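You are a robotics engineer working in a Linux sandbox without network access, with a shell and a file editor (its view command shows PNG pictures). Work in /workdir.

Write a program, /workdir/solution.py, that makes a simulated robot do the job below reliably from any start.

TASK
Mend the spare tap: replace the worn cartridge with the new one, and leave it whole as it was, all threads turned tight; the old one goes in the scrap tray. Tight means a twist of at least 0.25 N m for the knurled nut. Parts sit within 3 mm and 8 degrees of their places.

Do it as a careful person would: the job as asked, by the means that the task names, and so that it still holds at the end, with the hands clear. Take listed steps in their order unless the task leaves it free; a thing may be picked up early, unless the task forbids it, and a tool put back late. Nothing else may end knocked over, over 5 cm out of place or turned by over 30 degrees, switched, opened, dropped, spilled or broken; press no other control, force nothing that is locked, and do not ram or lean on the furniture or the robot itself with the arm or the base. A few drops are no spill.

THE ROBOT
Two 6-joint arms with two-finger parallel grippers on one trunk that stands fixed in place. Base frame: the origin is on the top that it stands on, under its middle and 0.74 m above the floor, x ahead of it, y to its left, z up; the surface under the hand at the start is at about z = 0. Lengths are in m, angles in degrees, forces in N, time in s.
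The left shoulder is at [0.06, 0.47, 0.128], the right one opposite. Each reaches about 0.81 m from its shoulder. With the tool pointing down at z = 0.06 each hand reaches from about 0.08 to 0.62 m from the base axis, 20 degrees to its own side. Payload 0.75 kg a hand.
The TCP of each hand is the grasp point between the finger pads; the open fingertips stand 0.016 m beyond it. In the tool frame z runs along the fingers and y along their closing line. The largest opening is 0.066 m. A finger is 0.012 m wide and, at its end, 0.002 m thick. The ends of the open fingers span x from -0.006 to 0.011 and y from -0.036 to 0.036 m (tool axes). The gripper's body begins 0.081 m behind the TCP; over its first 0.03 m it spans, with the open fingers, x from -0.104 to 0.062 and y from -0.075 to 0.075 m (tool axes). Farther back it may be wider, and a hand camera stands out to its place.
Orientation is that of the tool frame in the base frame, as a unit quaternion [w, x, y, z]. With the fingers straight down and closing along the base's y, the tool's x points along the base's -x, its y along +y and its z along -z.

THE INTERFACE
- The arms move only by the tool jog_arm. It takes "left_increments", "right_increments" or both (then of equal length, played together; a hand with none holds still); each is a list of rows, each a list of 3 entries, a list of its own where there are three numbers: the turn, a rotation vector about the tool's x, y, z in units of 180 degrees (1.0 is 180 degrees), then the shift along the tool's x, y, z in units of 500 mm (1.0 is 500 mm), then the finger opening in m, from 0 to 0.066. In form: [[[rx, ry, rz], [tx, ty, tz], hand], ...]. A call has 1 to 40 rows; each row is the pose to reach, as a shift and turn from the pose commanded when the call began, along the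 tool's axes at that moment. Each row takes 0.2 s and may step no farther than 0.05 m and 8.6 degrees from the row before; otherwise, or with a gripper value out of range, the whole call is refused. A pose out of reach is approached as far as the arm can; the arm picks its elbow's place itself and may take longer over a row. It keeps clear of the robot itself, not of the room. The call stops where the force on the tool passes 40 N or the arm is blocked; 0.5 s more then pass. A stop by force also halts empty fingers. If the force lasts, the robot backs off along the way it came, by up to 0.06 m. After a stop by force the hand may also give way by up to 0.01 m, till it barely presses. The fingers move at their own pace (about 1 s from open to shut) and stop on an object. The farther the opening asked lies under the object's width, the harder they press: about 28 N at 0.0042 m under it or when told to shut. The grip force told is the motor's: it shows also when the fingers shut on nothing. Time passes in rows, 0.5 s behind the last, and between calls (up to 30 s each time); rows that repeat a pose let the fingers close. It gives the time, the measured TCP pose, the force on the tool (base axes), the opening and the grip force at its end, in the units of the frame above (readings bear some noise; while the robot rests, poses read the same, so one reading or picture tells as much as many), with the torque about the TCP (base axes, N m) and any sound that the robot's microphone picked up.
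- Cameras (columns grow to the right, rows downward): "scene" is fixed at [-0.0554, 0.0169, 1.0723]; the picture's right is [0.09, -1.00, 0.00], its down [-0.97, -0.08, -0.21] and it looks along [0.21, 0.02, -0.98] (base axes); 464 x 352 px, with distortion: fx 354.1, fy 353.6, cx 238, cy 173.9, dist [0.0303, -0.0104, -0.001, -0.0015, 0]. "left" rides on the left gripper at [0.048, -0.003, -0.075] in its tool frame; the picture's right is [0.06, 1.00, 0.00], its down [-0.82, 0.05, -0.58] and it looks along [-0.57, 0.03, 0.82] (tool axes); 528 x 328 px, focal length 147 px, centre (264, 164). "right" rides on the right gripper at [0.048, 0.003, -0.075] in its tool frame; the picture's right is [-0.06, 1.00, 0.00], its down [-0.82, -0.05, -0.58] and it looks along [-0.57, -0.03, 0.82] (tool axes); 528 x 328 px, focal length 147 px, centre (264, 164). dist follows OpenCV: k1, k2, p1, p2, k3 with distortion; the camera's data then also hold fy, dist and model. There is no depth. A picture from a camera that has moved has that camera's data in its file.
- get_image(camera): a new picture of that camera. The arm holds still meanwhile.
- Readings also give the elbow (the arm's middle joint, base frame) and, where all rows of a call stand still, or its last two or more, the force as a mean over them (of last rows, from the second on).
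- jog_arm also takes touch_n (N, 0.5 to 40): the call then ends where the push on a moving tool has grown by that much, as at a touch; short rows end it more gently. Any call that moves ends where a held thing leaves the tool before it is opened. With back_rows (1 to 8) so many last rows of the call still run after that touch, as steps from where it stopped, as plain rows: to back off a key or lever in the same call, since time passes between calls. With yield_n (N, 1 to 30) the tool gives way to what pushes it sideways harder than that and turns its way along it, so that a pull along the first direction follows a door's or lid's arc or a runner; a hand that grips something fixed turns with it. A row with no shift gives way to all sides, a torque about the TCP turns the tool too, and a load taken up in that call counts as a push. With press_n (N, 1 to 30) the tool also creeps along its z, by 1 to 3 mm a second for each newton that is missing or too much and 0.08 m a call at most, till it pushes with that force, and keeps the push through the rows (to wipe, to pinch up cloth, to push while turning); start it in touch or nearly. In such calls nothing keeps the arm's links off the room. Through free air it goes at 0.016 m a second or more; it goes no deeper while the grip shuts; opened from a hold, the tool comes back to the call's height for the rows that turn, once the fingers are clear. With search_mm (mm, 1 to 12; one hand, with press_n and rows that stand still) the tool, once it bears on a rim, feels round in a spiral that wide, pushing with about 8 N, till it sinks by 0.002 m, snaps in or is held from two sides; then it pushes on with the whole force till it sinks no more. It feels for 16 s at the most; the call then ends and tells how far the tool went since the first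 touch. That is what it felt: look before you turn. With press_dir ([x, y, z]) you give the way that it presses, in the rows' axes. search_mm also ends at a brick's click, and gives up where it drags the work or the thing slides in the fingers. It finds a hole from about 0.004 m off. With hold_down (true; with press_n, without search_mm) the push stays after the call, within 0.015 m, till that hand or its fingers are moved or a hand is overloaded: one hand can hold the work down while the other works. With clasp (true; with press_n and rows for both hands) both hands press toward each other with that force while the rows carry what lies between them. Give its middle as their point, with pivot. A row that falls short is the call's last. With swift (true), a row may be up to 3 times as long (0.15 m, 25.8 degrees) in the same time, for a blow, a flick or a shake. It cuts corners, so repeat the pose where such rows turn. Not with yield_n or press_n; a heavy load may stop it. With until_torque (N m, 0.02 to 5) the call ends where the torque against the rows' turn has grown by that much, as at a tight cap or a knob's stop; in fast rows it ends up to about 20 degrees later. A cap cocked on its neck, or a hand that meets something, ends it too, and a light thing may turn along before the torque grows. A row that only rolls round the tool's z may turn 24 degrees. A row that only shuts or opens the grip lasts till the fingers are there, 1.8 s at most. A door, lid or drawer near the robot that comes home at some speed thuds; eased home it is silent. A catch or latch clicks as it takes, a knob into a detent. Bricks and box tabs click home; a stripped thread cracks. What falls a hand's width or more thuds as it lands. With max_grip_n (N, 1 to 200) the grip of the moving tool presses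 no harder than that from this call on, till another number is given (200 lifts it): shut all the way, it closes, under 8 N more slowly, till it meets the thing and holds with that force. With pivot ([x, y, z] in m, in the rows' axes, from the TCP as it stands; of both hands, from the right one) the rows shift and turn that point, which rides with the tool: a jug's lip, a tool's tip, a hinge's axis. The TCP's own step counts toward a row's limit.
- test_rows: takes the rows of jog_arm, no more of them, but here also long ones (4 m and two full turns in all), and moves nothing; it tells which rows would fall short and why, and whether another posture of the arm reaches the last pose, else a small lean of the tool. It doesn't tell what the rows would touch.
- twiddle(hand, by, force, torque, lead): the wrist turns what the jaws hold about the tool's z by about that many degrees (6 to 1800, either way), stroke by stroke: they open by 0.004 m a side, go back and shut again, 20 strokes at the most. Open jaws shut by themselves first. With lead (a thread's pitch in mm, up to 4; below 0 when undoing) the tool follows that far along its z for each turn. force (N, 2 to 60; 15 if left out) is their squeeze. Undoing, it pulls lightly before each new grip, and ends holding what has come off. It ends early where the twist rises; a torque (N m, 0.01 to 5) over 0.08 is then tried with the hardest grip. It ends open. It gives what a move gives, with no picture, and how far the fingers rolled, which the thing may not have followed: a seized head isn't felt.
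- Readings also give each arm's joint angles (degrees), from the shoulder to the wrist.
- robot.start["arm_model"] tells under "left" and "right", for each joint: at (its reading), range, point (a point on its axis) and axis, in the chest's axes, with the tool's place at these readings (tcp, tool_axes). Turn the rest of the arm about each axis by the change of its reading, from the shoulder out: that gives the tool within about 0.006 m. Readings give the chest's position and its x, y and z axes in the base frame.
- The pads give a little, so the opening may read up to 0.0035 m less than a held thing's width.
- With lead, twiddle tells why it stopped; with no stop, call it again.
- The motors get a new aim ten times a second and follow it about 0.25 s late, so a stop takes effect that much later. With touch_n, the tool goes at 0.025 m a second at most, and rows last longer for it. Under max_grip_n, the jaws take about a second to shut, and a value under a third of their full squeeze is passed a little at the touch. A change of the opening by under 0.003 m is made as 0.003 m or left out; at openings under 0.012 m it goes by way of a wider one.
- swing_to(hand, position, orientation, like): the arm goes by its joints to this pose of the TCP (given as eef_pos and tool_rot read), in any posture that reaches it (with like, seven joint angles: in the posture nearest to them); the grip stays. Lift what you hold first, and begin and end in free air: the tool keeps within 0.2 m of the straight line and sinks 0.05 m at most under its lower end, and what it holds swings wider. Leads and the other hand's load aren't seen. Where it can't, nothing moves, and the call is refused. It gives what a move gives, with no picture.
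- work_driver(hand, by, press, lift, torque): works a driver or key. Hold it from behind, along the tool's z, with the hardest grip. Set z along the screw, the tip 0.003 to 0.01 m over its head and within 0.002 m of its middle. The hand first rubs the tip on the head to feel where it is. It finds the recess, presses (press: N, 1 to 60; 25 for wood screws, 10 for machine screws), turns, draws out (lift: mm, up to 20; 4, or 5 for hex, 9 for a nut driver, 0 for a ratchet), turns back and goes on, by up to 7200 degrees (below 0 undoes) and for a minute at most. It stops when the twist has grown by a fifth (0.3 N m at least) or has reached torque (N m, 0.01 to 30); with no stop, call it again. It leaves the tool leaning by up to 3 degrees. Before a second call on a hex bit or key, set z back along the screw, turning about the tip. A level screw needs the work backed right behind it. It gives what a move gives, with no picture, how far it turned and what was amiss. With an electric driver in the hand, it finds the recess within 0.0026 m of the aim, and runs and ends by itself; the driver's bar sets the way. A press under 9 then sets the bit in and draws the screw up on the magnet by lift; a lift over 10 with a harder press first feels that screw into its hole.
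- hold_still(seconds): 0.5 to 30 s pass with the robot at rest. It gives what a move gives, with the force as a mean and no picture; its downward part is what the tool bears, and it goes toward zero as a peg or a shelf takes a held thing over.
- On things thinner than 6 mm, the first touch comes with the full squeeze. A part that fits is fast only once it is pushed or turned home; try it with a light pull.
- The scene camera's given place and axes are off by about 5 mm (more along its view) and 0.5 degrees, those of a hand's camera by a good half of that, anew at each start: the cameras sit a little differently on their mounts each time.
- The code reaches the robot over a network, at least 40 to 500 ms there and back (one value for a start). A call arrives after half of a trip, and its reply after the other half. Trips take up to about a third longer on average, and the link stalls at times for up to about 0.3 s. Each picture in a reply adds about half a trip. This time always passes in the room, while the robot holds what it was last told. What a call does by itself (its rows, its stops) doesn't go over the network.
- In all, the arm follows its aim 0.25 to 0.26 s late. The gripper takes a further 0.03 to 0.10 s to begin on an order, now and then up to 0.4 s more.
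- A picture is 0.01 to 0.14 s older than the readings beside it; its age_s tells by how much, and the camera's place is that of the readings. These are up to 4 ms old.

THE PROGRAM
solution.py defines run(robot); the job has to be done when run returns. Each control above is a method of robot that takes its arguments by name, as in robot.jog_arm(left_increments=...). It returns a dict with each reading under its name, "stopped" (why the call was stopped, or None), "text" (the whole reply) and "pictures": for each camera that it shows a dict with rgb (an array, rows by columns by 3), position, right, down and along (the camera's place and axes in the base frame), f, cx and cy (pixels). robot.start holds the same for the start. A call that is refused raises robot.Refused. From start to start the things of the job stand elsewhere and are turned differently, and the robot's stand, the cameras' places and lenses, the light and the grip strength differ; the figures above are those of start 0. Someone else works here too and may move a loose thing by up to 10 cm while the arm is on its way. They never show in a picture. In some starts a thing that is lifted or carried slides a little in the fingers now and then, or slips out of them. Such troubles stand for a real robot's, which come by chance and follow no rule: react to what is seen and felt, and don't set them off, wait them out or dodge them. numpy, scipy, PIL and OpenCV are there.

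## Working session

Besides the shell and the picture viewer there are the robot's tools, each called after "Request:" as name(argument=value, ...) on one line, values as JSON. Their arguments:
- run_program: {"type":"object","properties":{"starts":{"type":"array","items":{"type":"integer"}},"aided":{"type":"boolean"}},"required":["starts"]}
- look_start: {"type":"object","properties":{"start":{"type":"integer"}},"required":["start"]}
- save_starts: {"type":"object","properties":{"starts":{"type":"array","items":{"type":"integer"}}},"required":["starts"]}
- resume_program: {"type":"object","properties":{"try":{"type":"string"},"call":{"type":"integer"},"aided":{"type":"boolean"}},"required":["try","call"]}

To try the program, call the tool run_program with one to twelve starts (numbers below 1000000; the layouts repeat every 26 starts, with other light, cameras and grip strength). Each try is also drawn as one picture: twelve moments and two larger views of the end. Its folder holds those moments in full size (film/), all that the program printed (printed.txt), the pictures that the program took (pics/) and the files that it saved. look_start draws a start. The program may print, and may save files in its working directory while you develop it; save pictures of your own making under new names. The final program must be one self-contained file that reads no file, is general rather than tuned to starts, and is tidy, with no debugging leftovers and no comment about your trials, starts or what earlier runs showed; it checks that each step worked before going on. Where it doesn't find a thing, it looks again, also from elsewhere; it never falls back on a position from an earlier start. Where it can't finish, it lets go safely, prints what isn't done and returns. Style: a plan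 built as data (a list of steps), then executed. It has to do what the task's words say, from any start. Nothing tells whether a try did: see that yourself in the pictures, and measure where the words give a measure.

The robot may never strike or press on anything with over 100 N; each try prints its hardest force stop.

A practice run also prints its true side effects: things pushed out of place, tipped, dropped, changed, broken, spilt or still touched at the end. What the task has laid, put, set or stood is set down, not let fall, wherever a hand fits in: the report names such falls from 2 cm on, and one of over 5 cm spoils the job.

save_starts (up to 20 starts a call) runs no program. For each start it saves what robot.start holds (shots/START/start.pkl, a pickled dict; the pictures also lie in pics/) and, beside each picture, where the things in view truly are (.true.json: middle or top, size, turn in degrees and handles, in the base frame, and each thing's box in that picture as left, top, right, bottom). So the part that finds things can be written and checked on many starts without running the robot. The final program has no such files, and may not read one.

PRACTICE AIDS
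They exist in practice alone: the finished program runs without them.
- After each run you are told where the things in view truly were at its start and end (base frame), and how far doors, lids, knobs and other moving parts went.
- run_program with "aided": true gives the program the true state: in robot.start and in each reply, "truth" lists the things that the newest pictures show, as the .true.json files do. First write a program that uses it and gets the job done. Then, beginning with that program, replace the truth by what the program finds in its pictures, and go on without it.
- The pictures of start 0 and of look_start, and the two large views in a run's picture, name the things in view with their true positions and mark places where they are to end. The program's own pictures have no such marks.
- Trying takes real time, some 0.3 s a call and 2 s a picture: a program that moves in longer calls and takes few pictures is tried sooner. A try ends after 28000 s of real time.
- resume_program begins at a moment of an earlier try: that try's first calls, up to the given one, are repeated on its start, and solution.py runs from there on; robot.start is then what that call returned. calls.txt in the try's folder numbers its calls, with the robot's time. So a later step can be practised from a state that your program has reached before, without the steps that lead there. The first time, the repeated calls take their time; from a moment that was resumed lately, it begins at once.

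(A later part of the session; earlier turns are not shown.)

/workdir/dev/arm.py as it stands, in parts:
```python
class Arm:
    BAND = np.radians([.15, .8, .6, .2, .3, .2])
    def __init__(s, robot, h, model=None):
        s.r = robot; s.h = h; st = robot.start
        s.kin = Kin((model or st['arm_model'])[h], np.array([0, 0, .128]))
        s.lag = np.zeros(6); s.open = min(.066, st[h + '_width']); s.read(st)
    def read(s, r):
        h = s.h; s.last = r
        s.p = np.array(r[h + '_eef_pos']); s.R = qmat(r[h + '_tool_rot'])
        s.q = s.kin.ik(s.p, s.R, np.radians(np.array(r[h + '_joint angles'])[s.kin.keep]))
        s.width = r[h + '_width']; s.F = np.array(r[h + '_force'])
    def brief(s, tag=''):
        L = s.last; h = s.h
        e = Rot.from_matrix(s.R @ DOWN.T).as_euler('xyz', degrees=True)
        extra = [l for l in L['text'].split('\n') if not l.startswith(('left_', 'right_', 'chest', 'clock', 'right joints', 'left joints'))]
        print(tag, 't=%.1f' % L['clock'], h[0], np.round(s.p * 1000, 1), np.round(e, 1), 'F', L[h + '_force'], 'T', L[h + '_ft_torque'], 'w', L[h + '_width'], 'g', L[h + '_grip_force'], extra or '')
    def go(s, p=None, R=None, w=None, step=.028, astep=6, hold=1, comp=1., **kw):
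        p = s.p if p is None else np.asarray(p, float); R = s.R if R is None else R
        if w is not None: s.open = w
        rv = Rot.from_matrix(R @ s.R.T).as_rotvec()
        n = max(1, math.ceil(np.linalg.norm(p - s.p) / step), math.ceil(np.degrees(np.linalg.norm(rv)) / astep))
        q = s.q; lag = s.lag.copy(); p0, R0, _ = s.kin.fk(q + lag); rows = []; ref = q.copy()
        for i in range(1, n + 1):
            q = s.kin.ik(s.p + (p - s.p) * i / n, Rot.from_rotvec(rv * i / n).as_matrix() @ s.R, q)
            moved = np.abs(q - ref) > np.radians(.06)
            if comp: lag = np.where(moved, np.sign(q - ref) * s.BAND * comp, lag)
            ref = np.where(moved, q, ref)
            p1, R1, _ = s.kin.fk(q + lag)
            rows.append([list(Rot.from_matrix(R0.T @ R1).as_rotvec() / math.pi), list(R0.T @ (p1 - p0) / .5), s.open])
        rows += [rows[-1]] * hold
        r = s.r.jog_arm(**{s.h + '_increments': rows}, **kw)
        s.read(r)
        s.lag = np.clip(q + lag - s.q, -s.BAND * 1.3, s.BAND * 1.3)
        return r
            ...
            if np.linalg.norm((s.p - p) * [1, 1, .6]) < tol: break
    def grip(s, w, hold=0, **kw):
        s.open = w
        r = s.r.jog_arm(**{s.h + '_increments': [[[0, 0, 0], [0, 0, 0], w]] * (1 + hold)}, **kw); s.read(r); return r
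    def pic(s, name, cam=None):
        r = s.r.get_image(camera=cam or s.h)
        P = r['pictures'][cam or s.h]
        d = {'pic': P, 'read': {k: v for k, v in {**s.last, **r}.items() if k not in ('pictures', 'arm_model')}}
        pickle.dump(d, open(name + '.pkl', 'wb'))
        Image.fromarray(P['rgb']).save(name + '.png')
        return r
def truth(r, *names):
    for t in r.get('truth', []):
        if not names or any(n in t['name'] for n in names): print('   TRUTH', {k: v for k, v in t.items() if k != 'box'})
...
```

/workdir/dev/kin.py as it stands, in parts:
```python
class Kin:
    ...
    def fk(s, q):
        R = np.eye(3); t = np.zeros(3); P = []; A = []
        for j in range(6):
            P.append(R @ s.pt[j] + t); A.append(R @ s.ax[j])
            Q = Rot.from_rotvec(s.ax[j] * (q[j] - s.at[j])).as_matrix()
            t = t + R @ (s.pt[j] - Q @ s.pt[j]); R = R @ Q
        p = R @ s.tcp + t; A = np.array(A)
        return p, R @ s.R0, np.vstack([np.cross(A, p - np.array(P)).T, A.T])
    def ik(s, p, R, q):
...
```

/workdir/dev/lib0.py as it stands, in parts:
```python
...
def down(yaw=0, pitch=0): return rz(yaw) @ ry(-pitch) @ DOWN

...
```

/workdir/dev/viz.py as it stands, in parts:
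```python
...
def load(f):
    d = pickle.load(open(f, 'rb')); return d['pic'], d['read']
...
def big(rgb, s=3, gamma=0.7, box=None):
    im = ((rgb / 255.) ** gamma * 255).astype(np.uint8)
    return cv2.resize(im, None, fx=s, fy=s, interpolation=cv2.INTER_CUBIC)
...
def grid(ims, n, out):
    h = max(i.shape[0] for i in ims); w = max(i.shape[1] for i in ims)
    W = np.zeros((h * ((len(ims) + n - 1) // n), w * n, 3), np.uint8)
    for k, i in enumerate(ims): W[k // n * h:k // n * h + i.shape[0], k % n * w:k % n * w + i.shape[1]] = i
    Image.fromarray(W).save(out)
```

View /workdir/tmp/a.png

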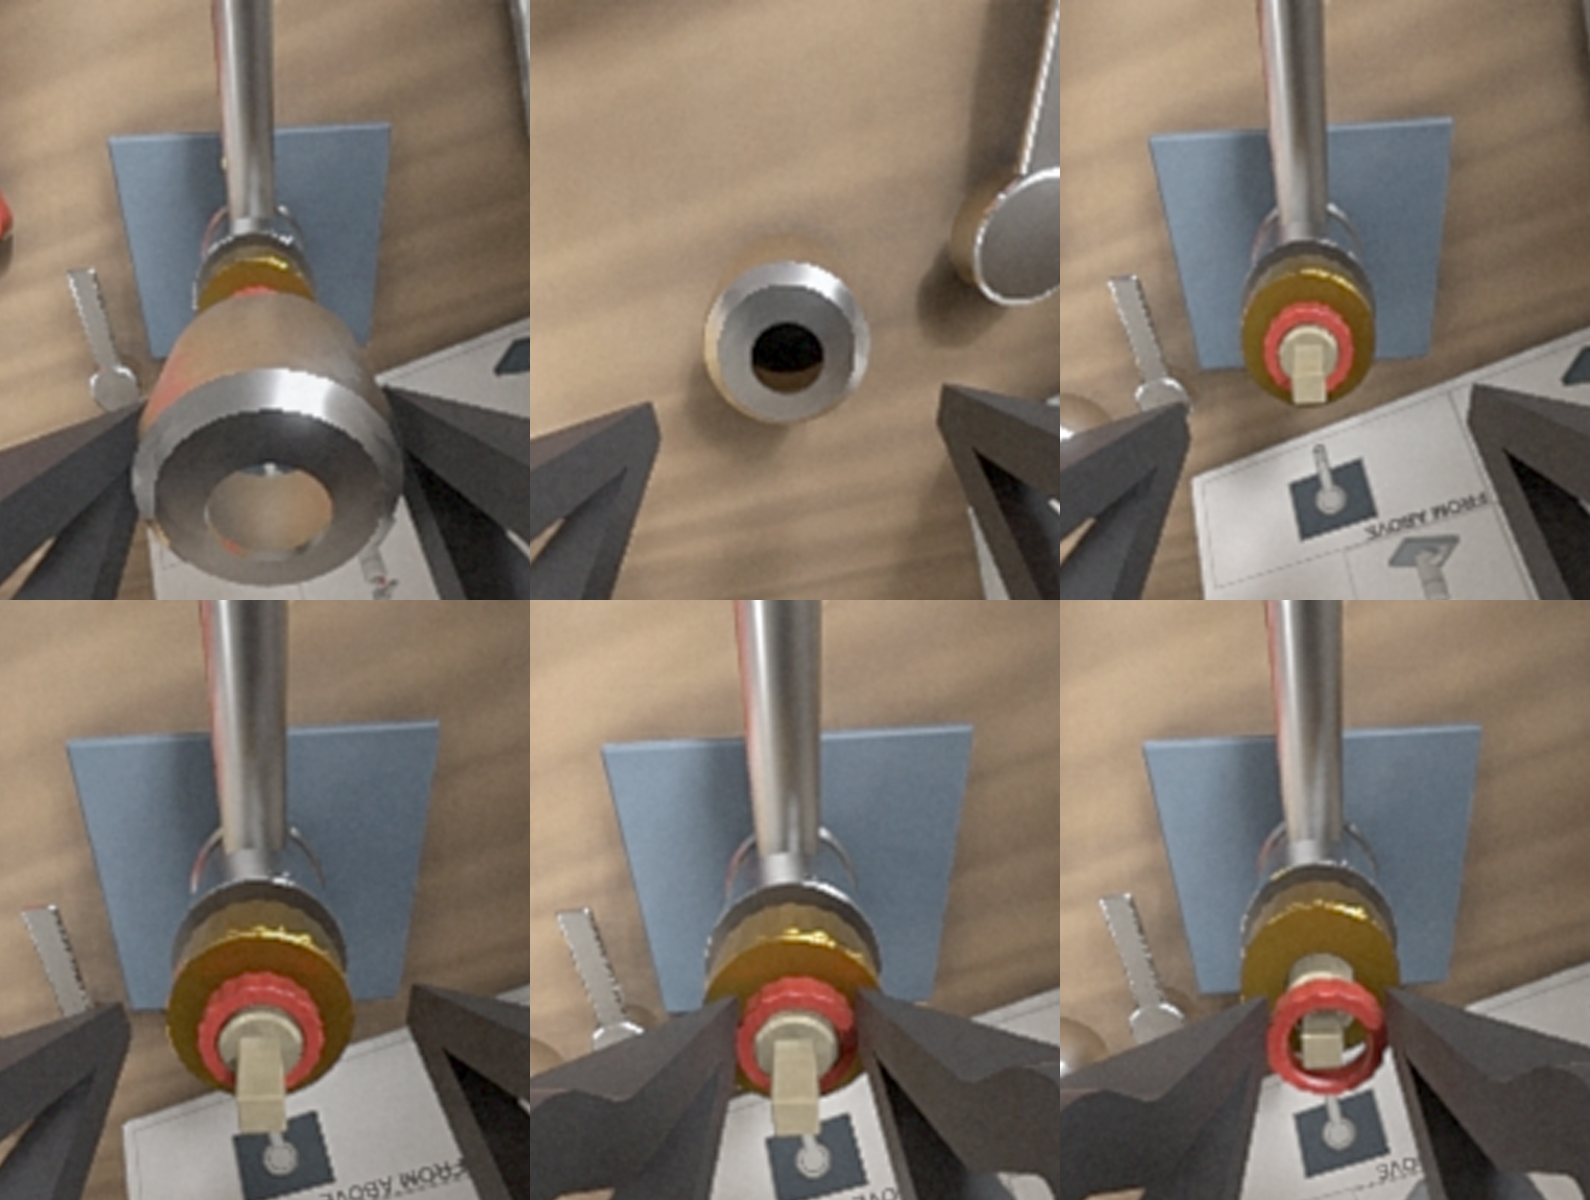

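Request:
resume_program(try="009_start0", call=87, aided=true)

```text
start 0: the program ran to its end; ended at 190 s after 19 calls; force stops 1, the hardest at 47 N; side effects: none; picture: runs/010_start0/film.png
truly, at the start (base frame, m): spare tap middle [0.225, -0.034, 0.067], turned -106.0 degrees; new cartridge middle [0.124, 0.138, 0.041], turned -79.0 degrees; mixer handle middle [0.224, -0.034, 0.177], turned -106.0 degrees; dome cover middle [0.254, -0.043, 0.139], turned -106.0 degrees; scrap tray top [0.131, -0.227, 0.004], turned -89.0 degrees; scrap tray middle [0.131, -0.227, 0.013], turned -89.0 degrees; leaflet middle [0.457, 0.027, 0.133], turned -86.0 degrees; parts tray middle [0.157, 0.206, 0.006], turned -79.0 degrees
truly, at the end (base frame, m): spare tap middle [0.228, -0.036, 0.067], turned -106.0 degrees; new cartridge middle [0.124, 0.138, 0.041], turned -79.0 degrees; limiter ring middle [0.256, -0.043, 0.153], turned -108.0 degrees; mixer handle middle [0.272, -0.157, 0.012], turned -104.0 degrees; knurled nut middle [0.256, -0.044, 0.137], turned -107.0 degrees; dome cover middle [0.304, -0.245, 0.024], turned -104.0 degrees; worn cartridge middle [0.255, -0.043, 0.144], turned -105.0 degrees; scrap tray top [0.131, -0.227, 0.004], turned -89.0 degrees; leaflet middle [0.457, 0.027, 0.133], turned -86.0 degrees; scrap tray middle [0.131, -0.227, 0.013], turned -89.0 degrees; parts tray middle [0.157, 0.206, 0.006], turned -79.0 degrees
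 t=120.0 r [250.4 -42.7 228.4] [  1.2  -0.2 -15.8] F [0.8, -0.4, -2.5] T [0.07, -0.04, 0.01] w 0.0 g 19.7 ['stopped in row 5 (right hand): the held thing left the tool; the commanded pose is now the measured one']
   TRUTH {'name': 'limiter ring', 'centre': [0.255, -0.044, 0.152], 'size': [0.028, 0.028, 0.008], 'yaw': -107.0, 'tilt': 0, 'foot_top_z': [0.148, 0.156]}
   TRUTH {'name': 'knurled nut', 'centre': [0.256, -0.044, 0.135], 'size': [0.046, 0.046, 0.025], 'yaw': -106.0, 'tilt': 0, 'foot_top_z': [0.123, 0.148]}
 t=125.9 r [ 232.2 -291.5   35.1] [ -0.7   0.2 -15.9] F [-0.4, -0.2, 1.2] T [-0.03, 0.02, -0.01] w 0.0 g 19.9 
touch t=128.1 r [ 230.6 -292.7   16.8] [ -0.9   0.8 -15.6] F [1.5, 1.6, 2.8] T [0.05, -0.03, 0.02] w 0.0 g 19.6 ["stopped in row 6 (right hand): the force on the tool changed by as much as was asked; the commanded pose now lies on the row's line, as far along as the tool got"]
 t=142.9 r [250.  -44.8 143.1] [ -0.3   0.2 -16.1] F [1.0, 0.6, 2.0] T [-0.09, 0.0, 0.04] w 0.066 g 0.1 ['stops so far: 1, the hardest at 47 N']
clock: 189.3
left_eef_pos: [0.3008, 0.4707, 0.3244]
left_tool_rot: [-0.008, 0.0, 1.0, 0.0]
left_force: [0.2, 0.7, -0.2]
left_mean force: [0.05, -0.11, 0.18]
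left_ft_torque: [0.0, -0.01, -0.04]
left_width: 0.066
left_grip_force: 0.0
left_joint angles: [-0.2, -19.0, 0.0, 90.9, 0.0, 109.1, -0.2]
left_elbow: [0.0189, 0.47, 0.4311]
right_eef_pos: [0.2527, -0.0464, 0.1399]
right_tool_rot: [0.014, 0.987, -0.16, 0.0]
right_force: [-0.4, -0.8, -0.8]
right_mean force: [-0.22, -0.31, -0.65]
right_ft_torque: [0.08, -0.06, -0.01]
right_width: 0.0658
right_grip_force: 0.0
right_joint angles: [65.7, 23.3, 0.0, 74.5, -0.4, 83.8, -95.9]
right_elbow: [0.131, -0.3117, 0.3799]
chest position: [0.0001, 0.0, 0.128]
chest axes: [[1.0, 0.0, 0.0], [0.0, 1.0, 0.0], [0.0, 0.0, 1.0]]
stops so far: 1, the hardest at 47 N
fingers rolled: -360.0
strokes: 4
   TRUTH {'name': 'spare tap', 'centre': [0.228, -0.036, 0.067], 'size': [0.15, 0.179, 0.133], 'yaw': -106.0, 'tilt': 0, 'foot_top_z': [0.0, 0.133]}
   TRUTH {'name': 'knurled nut', 'centre': [0.256, -0.044, 0.137], 'size': [0.046, 0.046, 0.025], 'yaw': -107.0, 'tilt': 0, 'foot_top_z': [0.124, 0.149]}
   TRUTH {'name': 'worn cartridge', 'centre': [0.255, -0.043, 0.144], 'size': [0.03, 0.032, 0.074], 'yaw': -105.0, 'tilt': 0, 'foot_top_z': [0.107, 0.181]}
```

```bash
cd /workdir/runs/010_start0; tail -21 calls.txt; python3 -c "
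import sys; sys.path.insert(0,'../../dev')
from viz import *
grid([big(load('c%d.pkl'%k)[0]['rgb'])[:600,530:1060] for k in (0,1,3,4,5,6)],3,'../../tmp/a.png')
for k in range(7):
    rd=load('c%d.pkl'%k)[1]; print(k, rd['clock'], rd['right_eef_pos'], rd['right_force'],rd['right_width'], rd.get('stops so far'))
"
```

```text
86 116.5 s jog_arm
87 118.2 s jog_arm
88 120.0 s jog_arm
89 120.3 s get_image
90 123.5 s jog_arm
91 125.9 s jog_arm
92 128.1 s jog_arm
93 129.6 s jog_arm
94 130.0 s get_image
95 131.7 s jog_arm
96 132.1 s get_image
97 134.6 s jog_arm
98 137.5 s jog_arm
99 137.9 s get_image
100 139.6 s jog_arm
101 140.9 s jog_arm
102 141.2 s get_image
103 142.9 s jog_arm
104 143.3 s get_image
105 189.3 s twiddle
106 189.7 s get_image
0 120.0 [0.2504, -0.0427, 0.2284] [0.8, -0.4, -2.5] 0.0 None
1 129.6 [0.2275, -0.3087, 0.0183] [0.6, 2.8, 1.3] 0.0455 1, the hardest at 47 N
2 131.7 [0.2371, -0.2845, 0.0686] [-1.0, -0.4, -3.0] 0.066 1, the hardest at 47 N
3 137.5 [0.2503, -0.0431, 0.2183] [-2.2, -6.0, -2.4] 0.066 1, the hardest at 47 N
4 140.9 [0.2509, -0.0445, 0.1808] [2.7, 6.8, 2.3] 0.066 1, the hardest at 47 N
5 142.9 [0.25, -0.0448, 0.1431] [1.0, 0.6, 2.0] 0.066 1, the hardest at 47 N
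6 189.3 [0.2527, -0.0464, 0.1399] [-0.4, -0.8, -0.8] 0.0658 1, the hardest at 47 N
```

View /workdir/tmp/a.png

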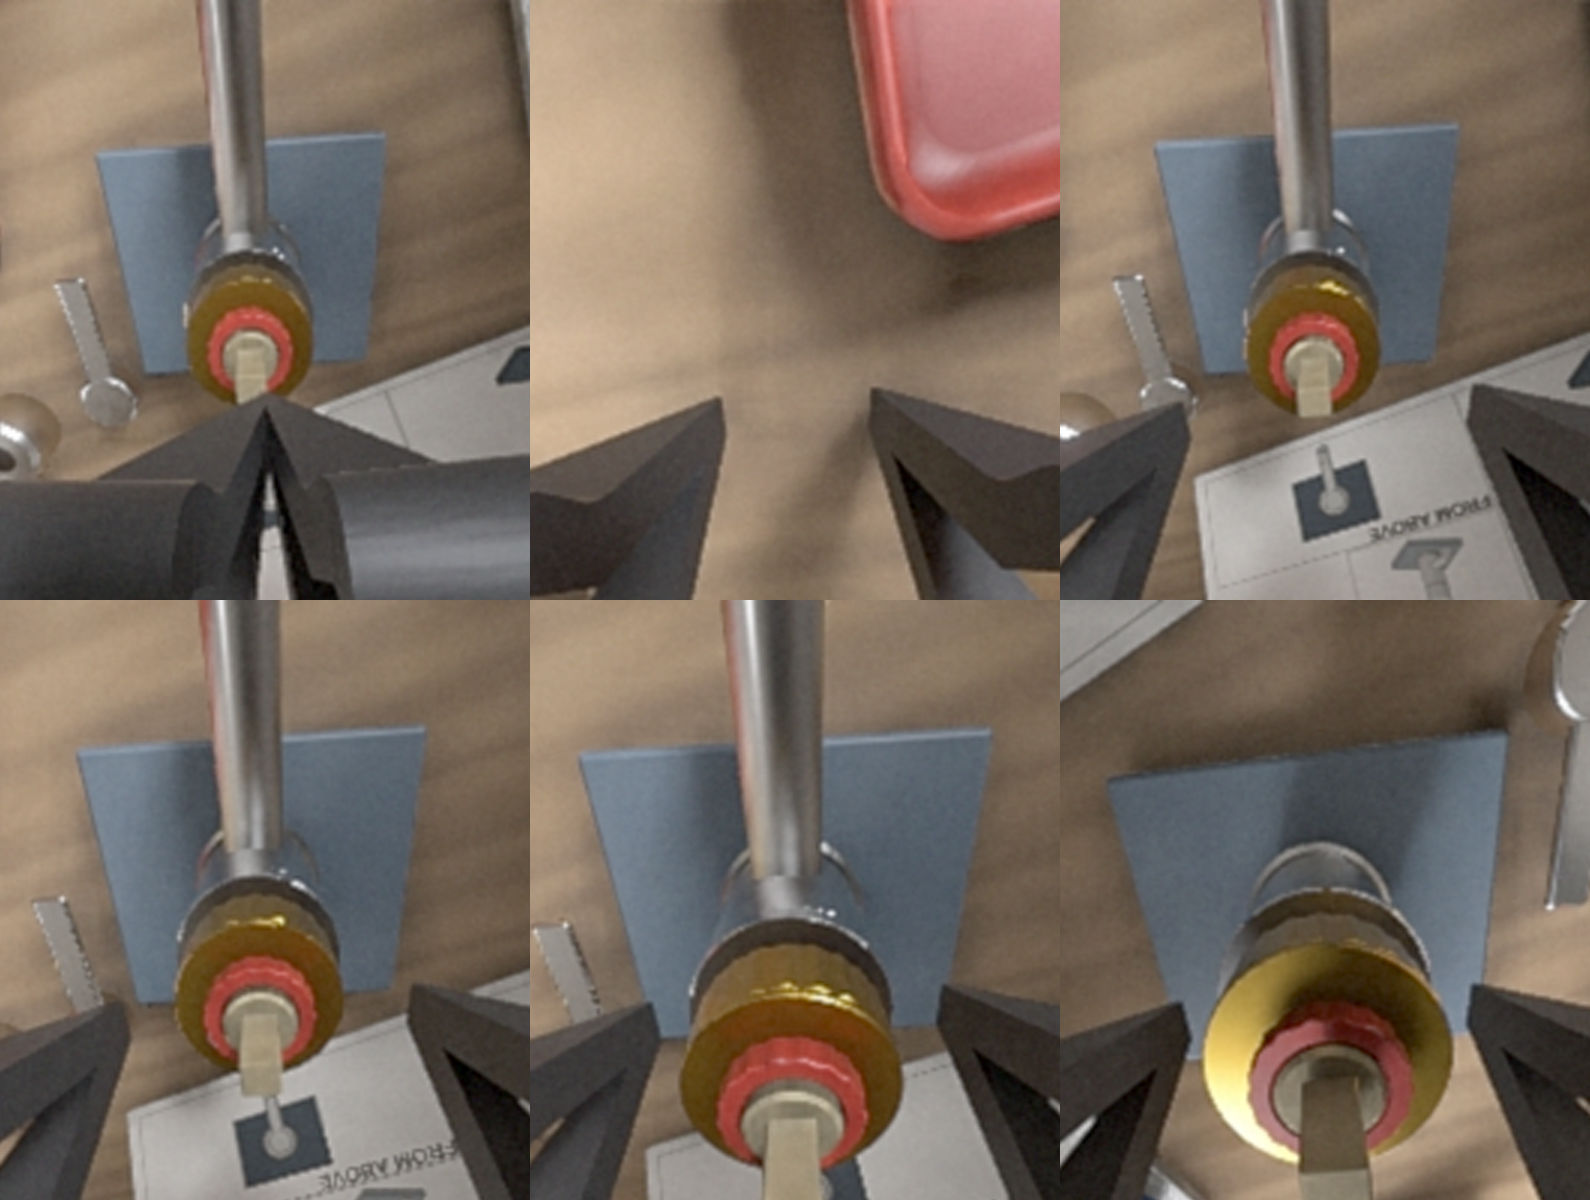

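```bash
cd /workdir; cat > dev/e7.py <<'EOF'
def run(robot):
    T = {t['name']: t for t in robot.start['truth'] if 'centre' in t}
    ax = np.array(T['dome cover']['centre']) * [1, 1, 0]; yaw = T['spare tap']['yaw'] + 90
    h = 'right' if ax[1] < 0 else 'left'
    a = Arm(robot, h)
    if h == 'left':
        o = Arm(robot, 'right'); o.go([.28, -.35, .32], comp=0)
    cp = ax + [0, 0, .225]; cR = down(yaw)
    a.go(cp + [0, 0, .02], cR, comp=0)
    q = Rot.from_matrix(cR).as_quat()
    print(robot.test_rows(**{h + '_increments': [[[0, 0, 0], [0, 0, -1.], .066]]})['text'])
    a.read(robot.swing_to(hand=h, position=list(cp), orientation=[q[3], q[0], q[1], q[2]])); a.brief('swing')
    log = []
    def cmd(ps, tag, pic=False, Rs=None):
        nonlocal cp, cR
        Rs = Rs or [cR] * len(ps)
        rows = [[list(Rot.from_matrix(cR.T @ R).as_rotvec() / math.pi), list(cR.T @ (p - cp) / .5), .066] for p, R in zip(ps, Rs)]
        a.read(robot.jog_arm(**{h + '_increments': rows})); cp = ps[-1]; cR = Rs[-1]
        log.append((tag, cp, cR, a.p, a.R, a.q, a.kin.ik(cp, cR, a.q), a.F, a.last['clock']))
        if pic: a.pic('s%03d' % (len(log) - 1))
    c0 = cp.copy(); R0 = cR
    rng = np.random.default_rng(1)
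    for d in [-1] * 4 + [1] * 6 + [-1] * 6 + [1] * 4:
        cmd([cp + [0, 0, .004 * d]], 'z'); cmd([cp] * 3, 'hold', len(log) % 8 == 1)
    for k in range(16):
        p = c0 + rng.normal(size=3) * (.003 if k % 2 else .006)
        cmd([p], 'rand'); cmd([cp] * 3, 'hold', k % 2 == 0)
    q0 = a.kin.ik(c0, R0, a.q)
    for k in range(6):
        q1 = a.kin.ik(c0 + rng.normal(size=3) * .003, R0, q0)
        ps = []; Rs = []
        for i, amp in enumerate([1.6, 1.6, -1.35, -1.35, 1.15, 1.15, -1., -1., .8, .8, 0, 0]):
            p, R, _ = a.kin.fk(q1 + amp * Arm.BAND * [1, 1, -1, 1, 1, 1]); ps.append(p); Rs.append(R)
        cmd(ps, 'dither', True, Rs)
    pickle.dump(log, open('log.pkl', 'wb'))
EOF
cat dev/lib0.py dev/kin.py dev/arm.py dev/e7.py > solution.py
```

```text
(no output)
```

Request:
run_program(starts=[0,5,12,23], aided=true)

```text
start 0: the program ran to its end; ended at 125 s after 100 calls; force stops 0; side effects: none; picture: runs/011_start0/film.png
truly, at the start (base frame, m): spare tap middle [0.225, -0.034, 0.067], turned -106.0 degrees; new cartridge middle [0.124, 0.138, 0.041], turned -79.0 degrees; mixer handle middle [0.224, -0.034, 0.177], turned -106.0 degrees; dome cover middle [0.254, -0.043, 0.139], turned -106.0 degrees; scrap tray top [0.131, -0.227, 0.004], turned -89.0 degrees; scrap tray middle [0.131, -0.227, 0.013], turned -89.0 degrees; leaflet middle [0.457, 0.027, 0.133], turned -86.0 degrees; parts tray middle [0.157, 0.206, 0.006], turned -79.0 degrees
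truly, at the end (base frame, m): spare tap middle [0.225, -0.034, 0.067], turned -106.0 degrees; new cartridge middle [0.124, 0.138, 0.041], turned -79.0 degrees; mixer handle middle [0.224, -0.034, 0.177], turned -106.0 degrees; dome cover middle [0.254, -0.043, 0.139], turned -106.0 degrees; scrap tray top [0.131, -0.227, 0.004], turned -89.0 degrees; leaflet middle [0.457, 0.027, 0.133], turned -86.0 degrees; scrap tray middle [0.131, -0.227, 0.013], turned -89.0 degrees; parts tray middle [0.157, 0.206, 0.006], turned -79.0 degrees
right hand would fall short: row 1 (row 1: joint 5 at its end (1 is at the shoulder); short by 0.436 m and 0.0 degrees; no clear posture reaches the last pose from here)
swing t=3.8 r [254.2 -41.9 217.9] [ -0.9   0.1 -15.9] F [1.3, 2.7, 2.6] T [-0.1, 0.03, -0.03] w 0.066 g 0.1

start 5: the program ran to its end; ended at 113 s after 101 calls; force stops 0; side effects: none; picture: runs/011_start5/film.png
truly, at the start (base frame, m): spare tap middle [0.201, 0.019, 0.067], turned -80.0 degrees; new cartridge middle [0.105, 0.187, 0.041], turned -99.0 degrees; mixer handle middle [0.2, 0.019, 0.177], turned -80.0 degrees; dome cover middle [0.23, 0.025, 0.139], turned -80.0 degrees; scrap tray top [0.123, -0.229, 0.004], turned -100.0 degrees; leaflet middle [0.429, 0.024, 0.133], turned -93.0 degrees; scrap tray middle [0.123, -0.229, 0.013], turned -100.0 degrees; parts tray middle [0.16, 0.239, 0.006], turned -99.0 degrees
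truly, at the end (base frame, m): spare tap middle [0.201, 0.019, 0.067], turned -80.0 degrees; new cartridge middle [0.105, 0.187, 0.041], turned -99.0 degrees; mixer handle middle [0.2, 0.019, 0.177], turned -80.0 degrees; dome cover middle [0.23, 0.025, 0.139], turned -80.0 degrees; scrap tray top [0.123, -0.229, 0.004], turned -100.0 degrees; leaflet middle [0.429, 0.024, 0.133], turned -93.0 degrees; parts tray middle [0.16, 0.239, 0.006], turned -99.0 degrees; scrap tray middle [0.123, -0.229, 0.013], turned -100.0 degrees; napkin middle [0.372, -0.533, 0.027], its own corners [[0.411, -0.531, 0.006], [0.45, -0.594, 0.025], [0.287, -0.662, 0.007], [0.294, -0.414, 0.044]], 36% lying open; linen basket middle [0.37, -0.555, 0.033], turned -90.0 degrees
left hand would fall short: row 1 (row 1: joint 5 at its end (1 is at the shoulder); short by 0.441 m and 0.0 degrees; no clear posture reaches the last pose from here)
swing t=5.7 l [230.6  24.8 219.1] [ 0.9  0.  10. ] F [0.6, -2.0, 1.8] T [0.07, 0.01, -0.02] w 0.0659 g 0.1

start 12: the program ran to its end; ended at 97 s after 100 calls; force stops 0; side effects: none; picture: runs/011_start12/film.png
truly, at the start (base frame, m): spare tap middle [0.142, -0.124, 0.067], turned -92.0 degrees; new cartridge middle [0.094, 0.108, 0.041], turned -105.0 degrees; mixer handle middle [0.141, -0.124, 0.177], turned -92.0 degrees; dome cover middle [0.172, -0.126, 0.139], turned -92.0 degrees; scrap tray top [0.174, -0.319, 0.004], turned -100.0 degrees; scrap tray middle [0.174, -0.319, 0.013], turned -100.0 degrees; napkin middle [0.373, -0.633, 0.027], its own corners [[0.411, -0.631, 0.006], [0.45, -0.694, 0.025], [0.287, -0.762, 0.007], [0.294, -0.514, 0.044]], 36% lying open; leaflet middle [0.457, -0.089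, 0.133], turned -92.0 degrees; linen basket middle [0.37, -0.655, 0.033], turned -90.0 degrees
truly, at the end (base frame, m): spare tap middle [0.142, -0.124, 0.067], turned -92.0 degrees; new cartridge middle [0.094, 0.108, 0.041], turned -105.0 degrees; mixer handle middle [0.141, -0.124, 0.177], turned -92.0 degrees; dome cover middle [0.172, -0.126, 0.139], turned -92.0 degrees; scrap tray top [0.174, -0.319, 0.004], turned -100.0 degrees; scrap tray middle [0.174, -0.319, 0.013], turned -100.0 degrees; leaflet middle [0.457, -0.089, 0.133], turned -92.0 degrees; parts tray middle [0.154, 0.154, 0.006], turned -105.0 degrees
right hand would fall short: row 1 (row 1: joint 5 at its end (1 is at the shoulder); short by 0.36 m and 0.0 degrees; no clear posture reaches the last pose from here)
swing t=4.1 r [ 171.2 -126.5  224.3] [-0.3  0.1 -1.9] F [0.4, 0.1, 1.4] T [-0.08, 0.0, -0.02] w 0.066 g 0.0

start 23: the program ran to its end; ended at 116 s after 101 calls; force stops 0; side effects: none; picture: runs/011_start23/film.png
truly, at the start (base frame, m): spare tap middle [0.227, 0.028, 0.067], turned -84.0 degrees; new cartridge middle [0.126, 0.178, 0.041], turned -88.0 degrees; mixer handle middle [0.226, 0.028, 0.177], turned -84.0 degrees; dome cover middle [0.257, 0.031, 0.139], turned -84.0 degrees; scrap tray top [0.144, -0.208, 0.004], turned -99.0 degrees; leaflet middle [0.453, -0.009, 0.133], turned -90.0 degrees; parts tray middle [0.17, 0.24, 0.006], turned -88.0 degrees; scrap tray middle [0.144, -0.208, 0.013], turned -99.0 degrees
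truly, at the end (base frame, m): spare tap middle [0.227, 0.028, 0.067], turned -84.0 degrees; new cartridge middle [0.126, 0.178, 0.041], turned -88.0 degrees; mixer handle middle [0.226, 0.028, 0.177], turned -84.0 degrees; dome cover middle [0.257, 0.031, 0.139], turned -84.0 degrees; scrap tray top [0.144, -0.208, 0.004], turned -99.0 degrees; leaflet middle [0.453, -0.009, 0.133], turned -90.0 degrees; parts tray middle [0.17, 0.24, 0.006], turned -88.0 degrees; scrap tray middle [0.144, -0.208, 0.013], turned -99.0 degrees; napkin middle [0.373, -0.533, 0.027], its own corners [[0.411, -0.531, 0.006], [0.45, -0.594, 0.025], [0.287, -0.662, 0.007], [0.294, -0.414, 0.044]], 36% lying open; linen basket middle [0.37, -0.555, 0.033], turned -90.0 degrees
left hand would fall short: row 1 (row 1: joint 5 at its end (1 is at the shoulder); short by 0.449 m and 0.0 degrees; no clear posture reaches the last pose from here)
swing t=5.9 l [257.2  30.2 216.5] [1.3 0.3 5.8] F [1.1, -3.6, 2.0] T [0.09, 0.06, -0.04] w 0.0661 g 0.0
```

```bash
ls /workdir/runs
```

```text
002_start1
004_start0
005_start0
006_start0
007_start0
008_start0
009_start0
010_start0
011_start0
011_start12
011_start23
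011_start5
```

```bash
cd /workdir; cat > tmp/k2.py <<'EOF'
import pickle, numpy as np, sys
np.set_printoptions(precision=2,suppress=True,linewidth=200,floatmode='fixed',sign=' ')
for s in sys.argv[1:]:
    L=pickle.load(open(f'runs/011_start{s}/log.pkl','rb'))
    print('start',s,np.degrees(L[0][5]))
    for i,(tag,cp,cR,p,R,q,qc,F,t) in enumerate(L):
        if tag=='hold' or tag=='dither':
            print('%-6s'%L[i-1][0] if tag=='hold' else tag,'dqc',np.degrees(qc-L[max(0,i-(2 if tag=='hold' else 1))][6])[:5],'lag',np.degrees(qc-q),'err',(p-cp)*1000,'settle',(p-L[i-1][3])*1000 if tag=='hold' else '')
EOF
python3 tmp/k2.py 0 5
```

```text
start 0 [ 65.57  23.86  59.66   0.08  97.57  81.41]
z      dqc [ 0.00 -0.00  0.00  0.00 -0.00] lag [-0.01 -0.92 -0.24 -0.04  0.08  0.11] err [ 0.20  1.00 -8.80] settle [ 0.00 -0.10 -0.20]
z      dqc [-0.00 -0.12  0.97 -0.00 -0.84] lag [-0.05 -1.00 -0.47  0.03  0.16  0.08] err [  0.00   0.70 -10.60] settle [-0.10 -0.20 -0.50]
z      dqc [-0.00 -0.11  0.94 -0.00 -0.83] lag [-0.01 -1.11  0.04 -0.00 -0.13  0.11] err [ 0.40  1.20 -8.90] settle [ 0.00 -0.10 -0.20]
z      dqc [-0.00 -0.09  0.91 -0.00 -0.82] lag [-0.03 -1.11 -0.24  0.03  0.05 -0.02] err [  0.20   0.90 -10.40] settle [-0.10 -0.20 -0.10]
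z      dqc [ 0.00  0.09 -0.91  0.00  0.82] lag [ 0.00 -1.10 -0.67 -0.10  0.07  0.01] err [ -0.40  -0.10 -12.50] settle [ 0.10  0.30  0.90]
z      dqc [ 0.00  0.11 -0.94  0.00  0.83] lag [-0.00 -0.76 -1.57 -0.10  0.64  0.00] err [ -0.90  -1.10 -14.40] settle [ 0.00  0.10  0.50]
z      dqc [ 0.00  0.12 -0.97  0.00  0.84] lag [-0.02 -0.77 -1.16 -0.02  0.37 -0.01] err [ -0.60  -0.70 -12.30] settle [ 0.20  0.10  0.80]
z      dqc [ 0.00  0.14 -0.99  0.00  0.85] lag [-0.06 -0.61 -1.01  0.03  0.31  0.07] err [ -0.70  -0.50 -10.20] settle [ 0.00  0.10  0.30]
z      dqc [ 0.00  0.16 -1.02  0.00  0.87] lag [-0.02 -0.48 -1.06 -0.04  0.45  0.10] err [-0.50 -0.30 -9.40] settle [ 0.10  0.20  0.30]
z      dqc [ 0.00  0.18 -1.06  0.00  0.88] lag [-0.02 -0.34 -1.13 -0.04  0.38  0.10] err [-0.70 -0.80 -8.60] settle [ 0.00  0.10  0.30]
z      dqc [-0.00 -0.18  1.06 -0.00 -0.88] lag [-0.04 -0.55 -0.13 -0.03 -0.04  0.08] err [-0.20  0.60 -5.20] settle [ 0.00  0.00 -0.30]
z      dqc [-0.00 -0.16  1.02 -0.00 -0.87] lag [-0.01 -0.62 -0.56 -0.10  0.32  0.10] err [-0.20  0.70 -8.00] settle [ 0.00  0.00 -0.10]
z      dqc [-0.00 -0.14  0.99 -0.00 -0.85] lag [-0.01 -0.74 -0.34 -0.10  0.21  0.11] err [ 0.00  1.00 -7.80] settle [ 0.00 -0.10 -0.20]
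z      dqc [-0.00 -0.12  0.97 -0.00 -0.84] lag [-0.01 -0.97  0.05 -0.07 -0.06  0.11] err [ 0.30  1.40 -7.70] settle [-0.10 -0.20 -0.50]
z      dqc [-0.00 -0.11  0.94 -0.00 -0.83] lag [-0.04 -0.95 -0.29 -0.04  0.15  0.09] err [ 0.00  1.10 -9.30] settle [ 0.00 -0.10 -0.20]
z      dqc [-0.00 -0.09  0.91 -0.00 -0.82] lag [ 0.00 -1.14 -0.11 -0.08 -0.09  0.01] err [ 0.10  0.90 -9.90] settle [-0.10 -0.10 -0.20]
z      dqc [ 0.00  0.09 -0.91  0.00  0.82] lag [-0.00 -1.05 -0.82 -0.09  0.16  0.12] err [ -0.50  -0.30 -12.80] settle [-0.10  0.00  0.40]
z      dqc [-0.00  0.11 -0.94  0.00  0.83] lag [-0.01 -0.91 -0.90 -0.09  0.11  0.11] err [ -0.80  -0.70 -12.10] settle [ 0.00  0.00  0.40]
z      dqc [ 0.00  0.12 -0.97  0.00  0.84] lag [-0.03 -0.82 -1.19 -0.10  0.30  0.09] err [ -1.00  -0.80 -12.80] settle [ 0.00  0.10  0.50]
z      dqc [-0.00  0.14 -0.99  0.00  0.85] lag [-0.05 -0.53 -1.14 -0.08  0.33  0.07] err [ -1.10  -0.80 -10.20] settle [ 0.00  0.10  0.30]
rand   dqc [ 0.02  1.46 -2.70  0.00  1.25] lag [-0.01 -0.18 -1.05 -0.07  0.25  0.11] err [-0.97 -1.33 -6.88] settle [ 0.10  0.30  0.20]
rand   dqc [ 0.55 -1.18  2.01 -0.00 -0.83] lag [ 0.10 -1.40 -0.05 -0.06 -0.00  0.22] err [  1.41   1.68 -11.74] settle [-0.10 -0.10 -0.20]
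rand   dqc [-0.04  0.29 -0.62  0.00  0.33] lag [ 0.06 -1.08 -0.67 -0.06  0.31  0.06] err [  0.62   0.81 -12.39] settle [ 0.00  0.00  0.20]
rand   dqc [-0.63 -0.39  0.72 -0.00 -0.33] lag [-0.14 -1.22 -0.61 -0.05  0.38 -0.14] err [ -0.58   2.01 -13.14] settle [ 0.00 -0.20  0.00]
rand   dqc [ 0.54 -0.95  2.37 -0.00 -1.42] lag [ 0.16 -1.46 -0.63 -0.18  0.25  0.27] err [  1.12   0.88 -15.21] settle [-0.10 -0.20 -0.10]
rand   dqc [-0.64  0.96 -1.90  0.00  0.94] lag [-0.24 -0.48 -1.47 -0.05  0.50 -0.11] err [ -2.60  -0.62 -11.52] settle [ 0.30  0.00  0.70]
rand   dqc [ 0.64 -1.01  1.42  0.00 -0.40] lag [ 0.07 -1.53 -0.01 -0.03 -0.01  0.20] err [  1.39   1.94 -12.55] settle [-0.10 -0.10  0.00]
rand   dqc [-0.16  1.77 -3.38  0.00  1.61] lag [-0.09 -0.20 -1.00 -0.08  0.23  0.02] err [-1.57 -0.98 -6.82] settle [ 0.20  0.20  0.20]
rand   dqc [ 1.00 -5.05  8.64 -0.00 -3.59] lag [ 0.10 -1.58 -0.47 -0.13  0.35  0.21] err [  1.17   1.93 -14.95] settle [-0.20 -0.40 -0.50]
rand   dqc [-1.11  4.15 -6.75  0.00  2.60] lag [-0.06 -0.11 -1.50 -0.11  0.74 -0.05] err [-1.33 -0.94 -8.65] settle [ 0.30  0.90  0.10]
rand   dqc [-1.93 -0.27  0.99 -0.00 -0.72] lag [-0.01 -0.46 -0.71 -0.04  0.55 -0.11] err [ 0.09  0.67 -7.43] settle [ 0.00  0.00 -0.40]
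rand   dqc [ 1.17  1.42 -3.08  0.00  1.66] lag [ 0.01 -0.10 -1.43 -0.09  0.66  0.12] err [-0.83 -1.14 -8.19] settle [ 0.10  0.30  0.10]
rand   dqc [ 0.42 -3.68  5.97 -0.00 -2.29] lag [ 0.11 -1.72 -0.25 -0.16  0.12  0.22] err [  1.28   2.09 -15.10] settle [-0.30 -0.40 -0.20]
rand   dqc [-0.06  1.62 -1.92  0.00  0.31] lag [ 0.05 -0.05 -1.56 -0.14  0.49  0.16] err [-1.23 -2.42 -8.45] settle [ 0.30  0.30  0.60]
rand   dqc [-0.02 -0.47  0.46 -0.00  0.02] lag [ 0.02 -0.57 -0.90 -0.11  0.25  0.13] err [-0.57 -0.63 -9.31] settle [ 0.00  0.20  0.30]
rand   dqc [ 0.21  1.34 -1.93  0.00  0.59] lag [ 0.08 -0.35 -0.86 -0.07  0.23  0.20] err [-0.09 -1.11 -7.28] settle [-0.10  0.20  0.30]
dither dqc [-0.04  0.85 -1.83  0.00  0.98] lag [-0.03 -1.35 -0.15 -0.08  0.16  0.20] err [  0.52   2.33 -11.96] settle 
dither dqc [ 0.45 -0.65  1.51 -0.00 -0.86] lag [-0.08 -1.36 -0.19 -0.15 -0.03 -0.31] err [ -0.45   1.81 -12.20] settle 
dither dqc [-0.84 -0.55  0.05 -0.00  0.50] lag [ 0.00 -1.06 -0.31 -0.04 -0.08 -0.10] err [  0.16   0.62 -10.24] settle 
dither dqc [ 0.27 -0.53  1.55 -0.00 -1.02] lag [ 0.02 -1.20 -0.09  0.07 -0.12  0.16] err [  0.86   0.95 -10.26] settle 
dither dqc [ 0.21  0.99 -1.17  0.00  0.18] lag [ 0.01 -1.12 -0.45 -0.06 -0.25  0.02] err [ -0.26  -0.32 -11.45] settle 
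dither dqc [ 0.38 -0.35  0.26  0.00  0.09] lag [-0.08 -0.92 -0.54 -0.06  0.01 -0.07] err [ -0.78   0.30 -10.30] settle 
start 5 [69.09 25.65 56.49 -0.05 99.03 79.03]
z      dqc [ 0.00 -0.00  0.00  0.00 -0.00] lag [ 0.01 -0.85 -0.20  0.10 -0.11  0.04] err [ 0.50 -0.20 -8.10] settle [ 0.20  0.00 -1.10]
z      dqc [ 0.00 -0.15  1.01 -0.00 -0.86] lag [-0.01 -0.98 -0.07  0.13 -0.22  0.02] err [ 0.50 -0.30 -8.50] settle [ 0.30  0.30 -0.80]
z      dqc [-0.00 -0.13  0.98 -0.00 -0.85] lag [-0.04 -1.05 -0.13  0.16 -0.21 -0.01] err [ 0.30 -0.30 -9.40] settle [-0.40  0.60 -1.50]
z      dqc [ 0.00 -0.12  0.95 -0.00 -0.84] lag [-0.03 -1.11 -0.12  0.16 -0.16  0.00] err [ 0.50 -0.40 -9.80] settle [ 0.00  0.10 -0.10]
z      dqc [-0.00  0.12 -0.95  0.00  0.84] lag [-0.05 -1.11 -0.75  0.11  0.22 -0.02] err [  0.00  -0.10 -13.10] settle [ 0.00  0.00  0.30]
z      dqc [ 0.00  0.13 -0.98  0.00  0.85] lag [-0.01 -0.87 -0.60  0.13  0.19  0.02] err [  0.40  -0.10 -10.30] settle [ 0.10 -0.10  0.30]
z      dqc [-0.00  0.15 -1.01  0.00  0.86] lag [-0.00 -0.84 -0.38  0.13 -0.06  0.03] err [ 0.40  0.10 -8.90] settle [ 0.20  0.00  1.10]
z      dqc [-0.00  0.17 -1.05  0.00  0.88] lag [-0.00 -0.67 -0.42  0.06  0.03  0.02] err [ 0.20  0.00 -7.70] settle [ 0.00 -0.10  0.20]
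z      dqc [-0.00  0.19 -1.08  0.00  0.89] lag [-0.00 -0.60 -0.36  0.06 -0.10 -0.09] err [ 0.10  0.30 -6.80] settle [-0.20 -0.20  0.80]
z      dqc [-0.00  0.21 -1.12  0.00  0.91] lag [ 0.03 -0.64 -0.27  0.06 -0.14 -0.06] err [ 0.40  0.20 -6.70] settle [ 0.00 -0.10  0.00]
z      dqc [ 0.00 -0.21  1.12 -0.00 -0.91] lag [ 0.01 -0.74  0.26  0.11 -0.33 -0.07] err [ 0.70 -0.60 -4.80] settle [ 0.10  0.30 -1.10]
z      dqc [ 0.00 -0.19  1.08 -0.00 -0.89] lag [ 0.01 -1.02  0.59  0.03 -0.51  0.03] err [ 0.70 -1.30 -5.50] settle [ 0.00 -0.10 -0.80]
z      dqc [ 0.00 -0.17  1.05 -0.00 -0.88] lag [-0.04 -1.23  0.68  0.09 -0.62 -0.01] err [ 0.60 -1.50 -6.70] settle [ 0.00  0.00 -0.20]
z      dqc [ 0.00 -0.15  1.01 -0.00 -0.86] lag [ 0.02 -1.17  0.19  0.02 -0.32  0.04] err [ 0.60 -1.00 -8.80] settle [ 0.00  0.00  0.00]
z      dqc [-0.00 -0.13  0.98 -0.00 -0.85] lag [-0.02 -1.32  0.02  0.08 -0.22  0.01] err [  0.50  -1.00 -10.90] settle [-0.30  0.40 -1.30]
z      dqc [ 0.00 -0.12  0.95 -0.00 -0.84] lag [-0.00 -1.47  0.30  0.08 -0.35  0.02] err [  0.80  -1.40 -10.70] settle [ 0.00  0.10 -0.10]
z      dqc [-0.00  0.12 -0.95  0.00  0.84] lag [ 0.01 -1.20 -0.83  0.03  0.26  0.03] err [  0.20   0.00 -14.30] settle [ 0.00  0.00  0.40]
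z      dqc [-0.00  0.13 -0.98  0.00  0.85] lag [-0.04 -1.16 -0.68  0.14  0.10 -0.00] err [  0.20   0.00 -13.20] settle [ 0.00 -0.10  0.40]
z      dqc [ 0.00  0.15 -1.01  0.00  0.86] lag [-0.04 -1.01 -0.95  0.14  0.21 -0.01] err [  0.00   0.40 -13.30] settle [ 0.00 -0.20  0.50]
z      dqc [-0.00  0.17 -1.05  0.00  0.88] lag [-0.02 -0.83 -0.94  0.08  0.24  0.01] err [  0.00   0.40 -11.70] settle [ 0.00  0.00  0.30]
rand   dqc [-0.45 -0.92  1.10 -0.00 -0.17] lag [-0.11 -1.62 -0.37  0.04  0.21 -0.20] err [  0.13  -2.43 -15.28] settle [ 0.00  0.20  0.00]
rand   dqc [ 0.77 -0.05  0.20  0.00 -0.15] lag [ 0.13 -1.54 -0.30  0.03  0.06  0.15] err [  1.71  -1.32 -14.24] settle [-0.10  0.10  0.10]
rand   dqc [-0.11 -0.09 -0.02 -0.00  0.11] lag [ 0.02 -1.61 -0.29  0.03  0.12  0.04] err [  1.02  -1.99 -14.79] settle [ 0.00  0.10  0.20]
rand   dqc [-0.32  1.20 -1.81  0.00  0.62] lag [-0.16 -0.54 -0.62  0.06  0.11 -0.25] err [-1.18 -0.09 -7.74] settle [ 0.10 -0.10  0.20]
rand   dqc [ 0.64 -0.43  1.57 -0.00 -1.14] lag [ 0.10 -0.97  0.38  0.06 -0.46  0.13] err [ 1.32 -0.52 -6.11] settle [-0.20  0.20 -0.70]
rand   dqc [-0.75  0.39 -1.02 -0.00  0.63] lag [-0.23 -0.62 -0.63  0.06  0.20 -0.32] err [-1.60 -0.62 -8.42] settle [ 0.00 -0.10  0.00]
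rand   dqc [ 0.80 -0.16  0.07  0.00  0.08] lag [ 0.01 -0.70 -0.61  0.05  0.25  0.04] err [ 0.39 -0.26 -8.95] settle [ 0.00 -0.10  0.10]
rand   dqc [-0.67 -0.84  0.78 -0.00  0.07] lag [-0.29 -1.61 -0.03  0.07  0.11 -0.38] err [ -0.97  -3.48 -13.42] settle [-0.10  0.20 -0.10]
rand   dqc [ 2.36  2.24 -2.82  0.00  0.58] lag [-0.11 -0.14 -0.96 -0.01  0.16  0.02] err [-1.43  1.33 -6.15] settle [ 0.00 -0.20  0.20]
rand   dqc [-2.17 -1.59  2.24 -0.00 -0.65] lag [-0.03 -1.77 -0.04  0.08 -0.20 -0.34] err [  0.77  -1.84 -14.85] settle [ 0.00  0.10 -0.10]
rand   dqc [-1.23  3.12 -4.52 -0.00  1.40] lag [-0.13 -0.02 -1.20  0.05  0.28 -0.33] err [-1.61  1.57 -6.33] settle [ 0.20 -0.20  0.20]
rand   dqc [ 0.34 -2.67  3.54 -0.00 -0.87] lag [ 0.11 -1.68 -0.34  0.05 -0.13  0.02] err [  1.47  -0.84 -15.69] settle [-0.20  0.20  0.00]
rand   dqc [ 1.53  2.09 -3.21  0.00  1.12] lag [-0.01 -0.17 -0.86  0.05 -0.03  0.13] err [-0.62  1.89 -5.80] settle [ 0.10 -0.40  0.10]
rand   dqc [-0.64 -1.43  2.94 -0.00 -1.50] lag [-0.12 -1.41 -0.49  0.05  0.01 -0.32] err [ -0.43  -1.12 -14.35] settle [-0.10  0.20 -0.10]
rand   dqc [ 0.17  0.50 -1.10  0.00  0.60] lag [ 0.06 -0.97 -1.08  0.02  0.27 -0.15] err [  0.43   0.57 -13.71] settle [ 0.00  0.00  0.40]
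rand   dqc [-0.33 -1.42  2.49 -0.00 -1.06] lag [-0.13 -1.63 -0.45  0.12 -0.03 -0.21] err [ -0.19  -1.31 -15.88] settle [ 0.30  0.70  0.10]
dither dqc [-0.28 -0.38  0.13 -0.00  0.25] lag [ 0.01 -1.19 -0.53  0.01  0.05 -0.09] err [  0.32  -0.57 -12.56] settle 
dither dqc [ 0.50 -0.38  1.09  0.00 -0.71] lag [-0.06 -1.00 -0.11 -0.18 -0.37 -0.07] err [-1.05 -0.39 -8.80] settle 
dither dqc [-0.34  2.03 -4.09  0.00  2.07] lag [ 0.04 -1.21 -0.26 -0.11 -0.23  0.04] err [  0.16  -0.48 -11.44] settle 
dither dqc [ 0.32 -0.31  1.22 -0.00 -0.91] lag [ 0.07 -1.30 -0.05 -0.07 -0.10  0.07] err [  0.86  -1.35 -11.16] settle 
dither dqc [-0.22 -1.20  2.32 -0.00 -1.12] lag [-0.03 -1.42 -0.15  0.03 -0.21  0.10] err [  0.24  -1.02 -12.55] settle 
dither dqc [ 0.40 -0.21  0.03  0.00  0.17] lag [ 0.01 -1.27 -0.32 -0.15  0.00  0.12] err [  0.02  -1.20 -12.20] settle 
```

```bash
cd /workdir; python3 - <<'EOF'
s=open('dev/arm.py').read()
s=s.replace("BAND = np.radians([.15, .8, .6, .2, .3, .2])","BAND = np.radians([.08, .7, .35, .03, .0, .1])")
s=s.replace("""    def grip(s, w""","""    def line(s, xy, z, R, dz=.004, tag=None, **kw):
        while abs(s.p[2] - z) > .0012:
            d = np.clip(z - s.p[2], -dz, dz)
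            r = s.rel(np.r_[(np.asarray(xy)[:2] - s.p[:2]) * .5, d], **kw)
            if tag: s.brief(tag)
            if r['stopped']: return r
    def rel(s, d, n=1, turn=0, hold=0, **kw):
        t = s.R.T @ np.asarray(d)
        rows = [[[0, 0, turn / 180 * i / n], list(t * i / n / .5), s.open] for i in range(1, n + 1)]
        rows += [rows[-1]] * hold
        q = s.kin.ik(s.p + d, s.R, s.q)
        r = s.r.jog_arm(**{s.h + '_increments': rows}, **kw); s.read(r)
        s.lag = np.clip(q + s.lag - s.q, -s.BAND, s.BAND)
        return r
    def grip(s, w""")
s=s.replace("-s.BAND * 1.3, s.BAND * 1.3","-s.BAND, s.BAND")
open('dev/arm.py','w').write(s)
EOF
cat > dev/e8.py <<'EOF'
def run(robot):
    a = Arm(robot, 'right')
    for k in range(3):
        r = robot.twiddle(hand='right', by=-1080, force=30, lead=-1.5); a.read(r); a.brief()
        r = a.pic('d%d' % k); truth(r, 'tap', 'nut', 'worn', 'ring')
        if a.width < .05: break
EOF
cat dev/lib0.py dev/kin.py dev/arm.py dev/e8.py > solution.py
```

```text
(no output)
```

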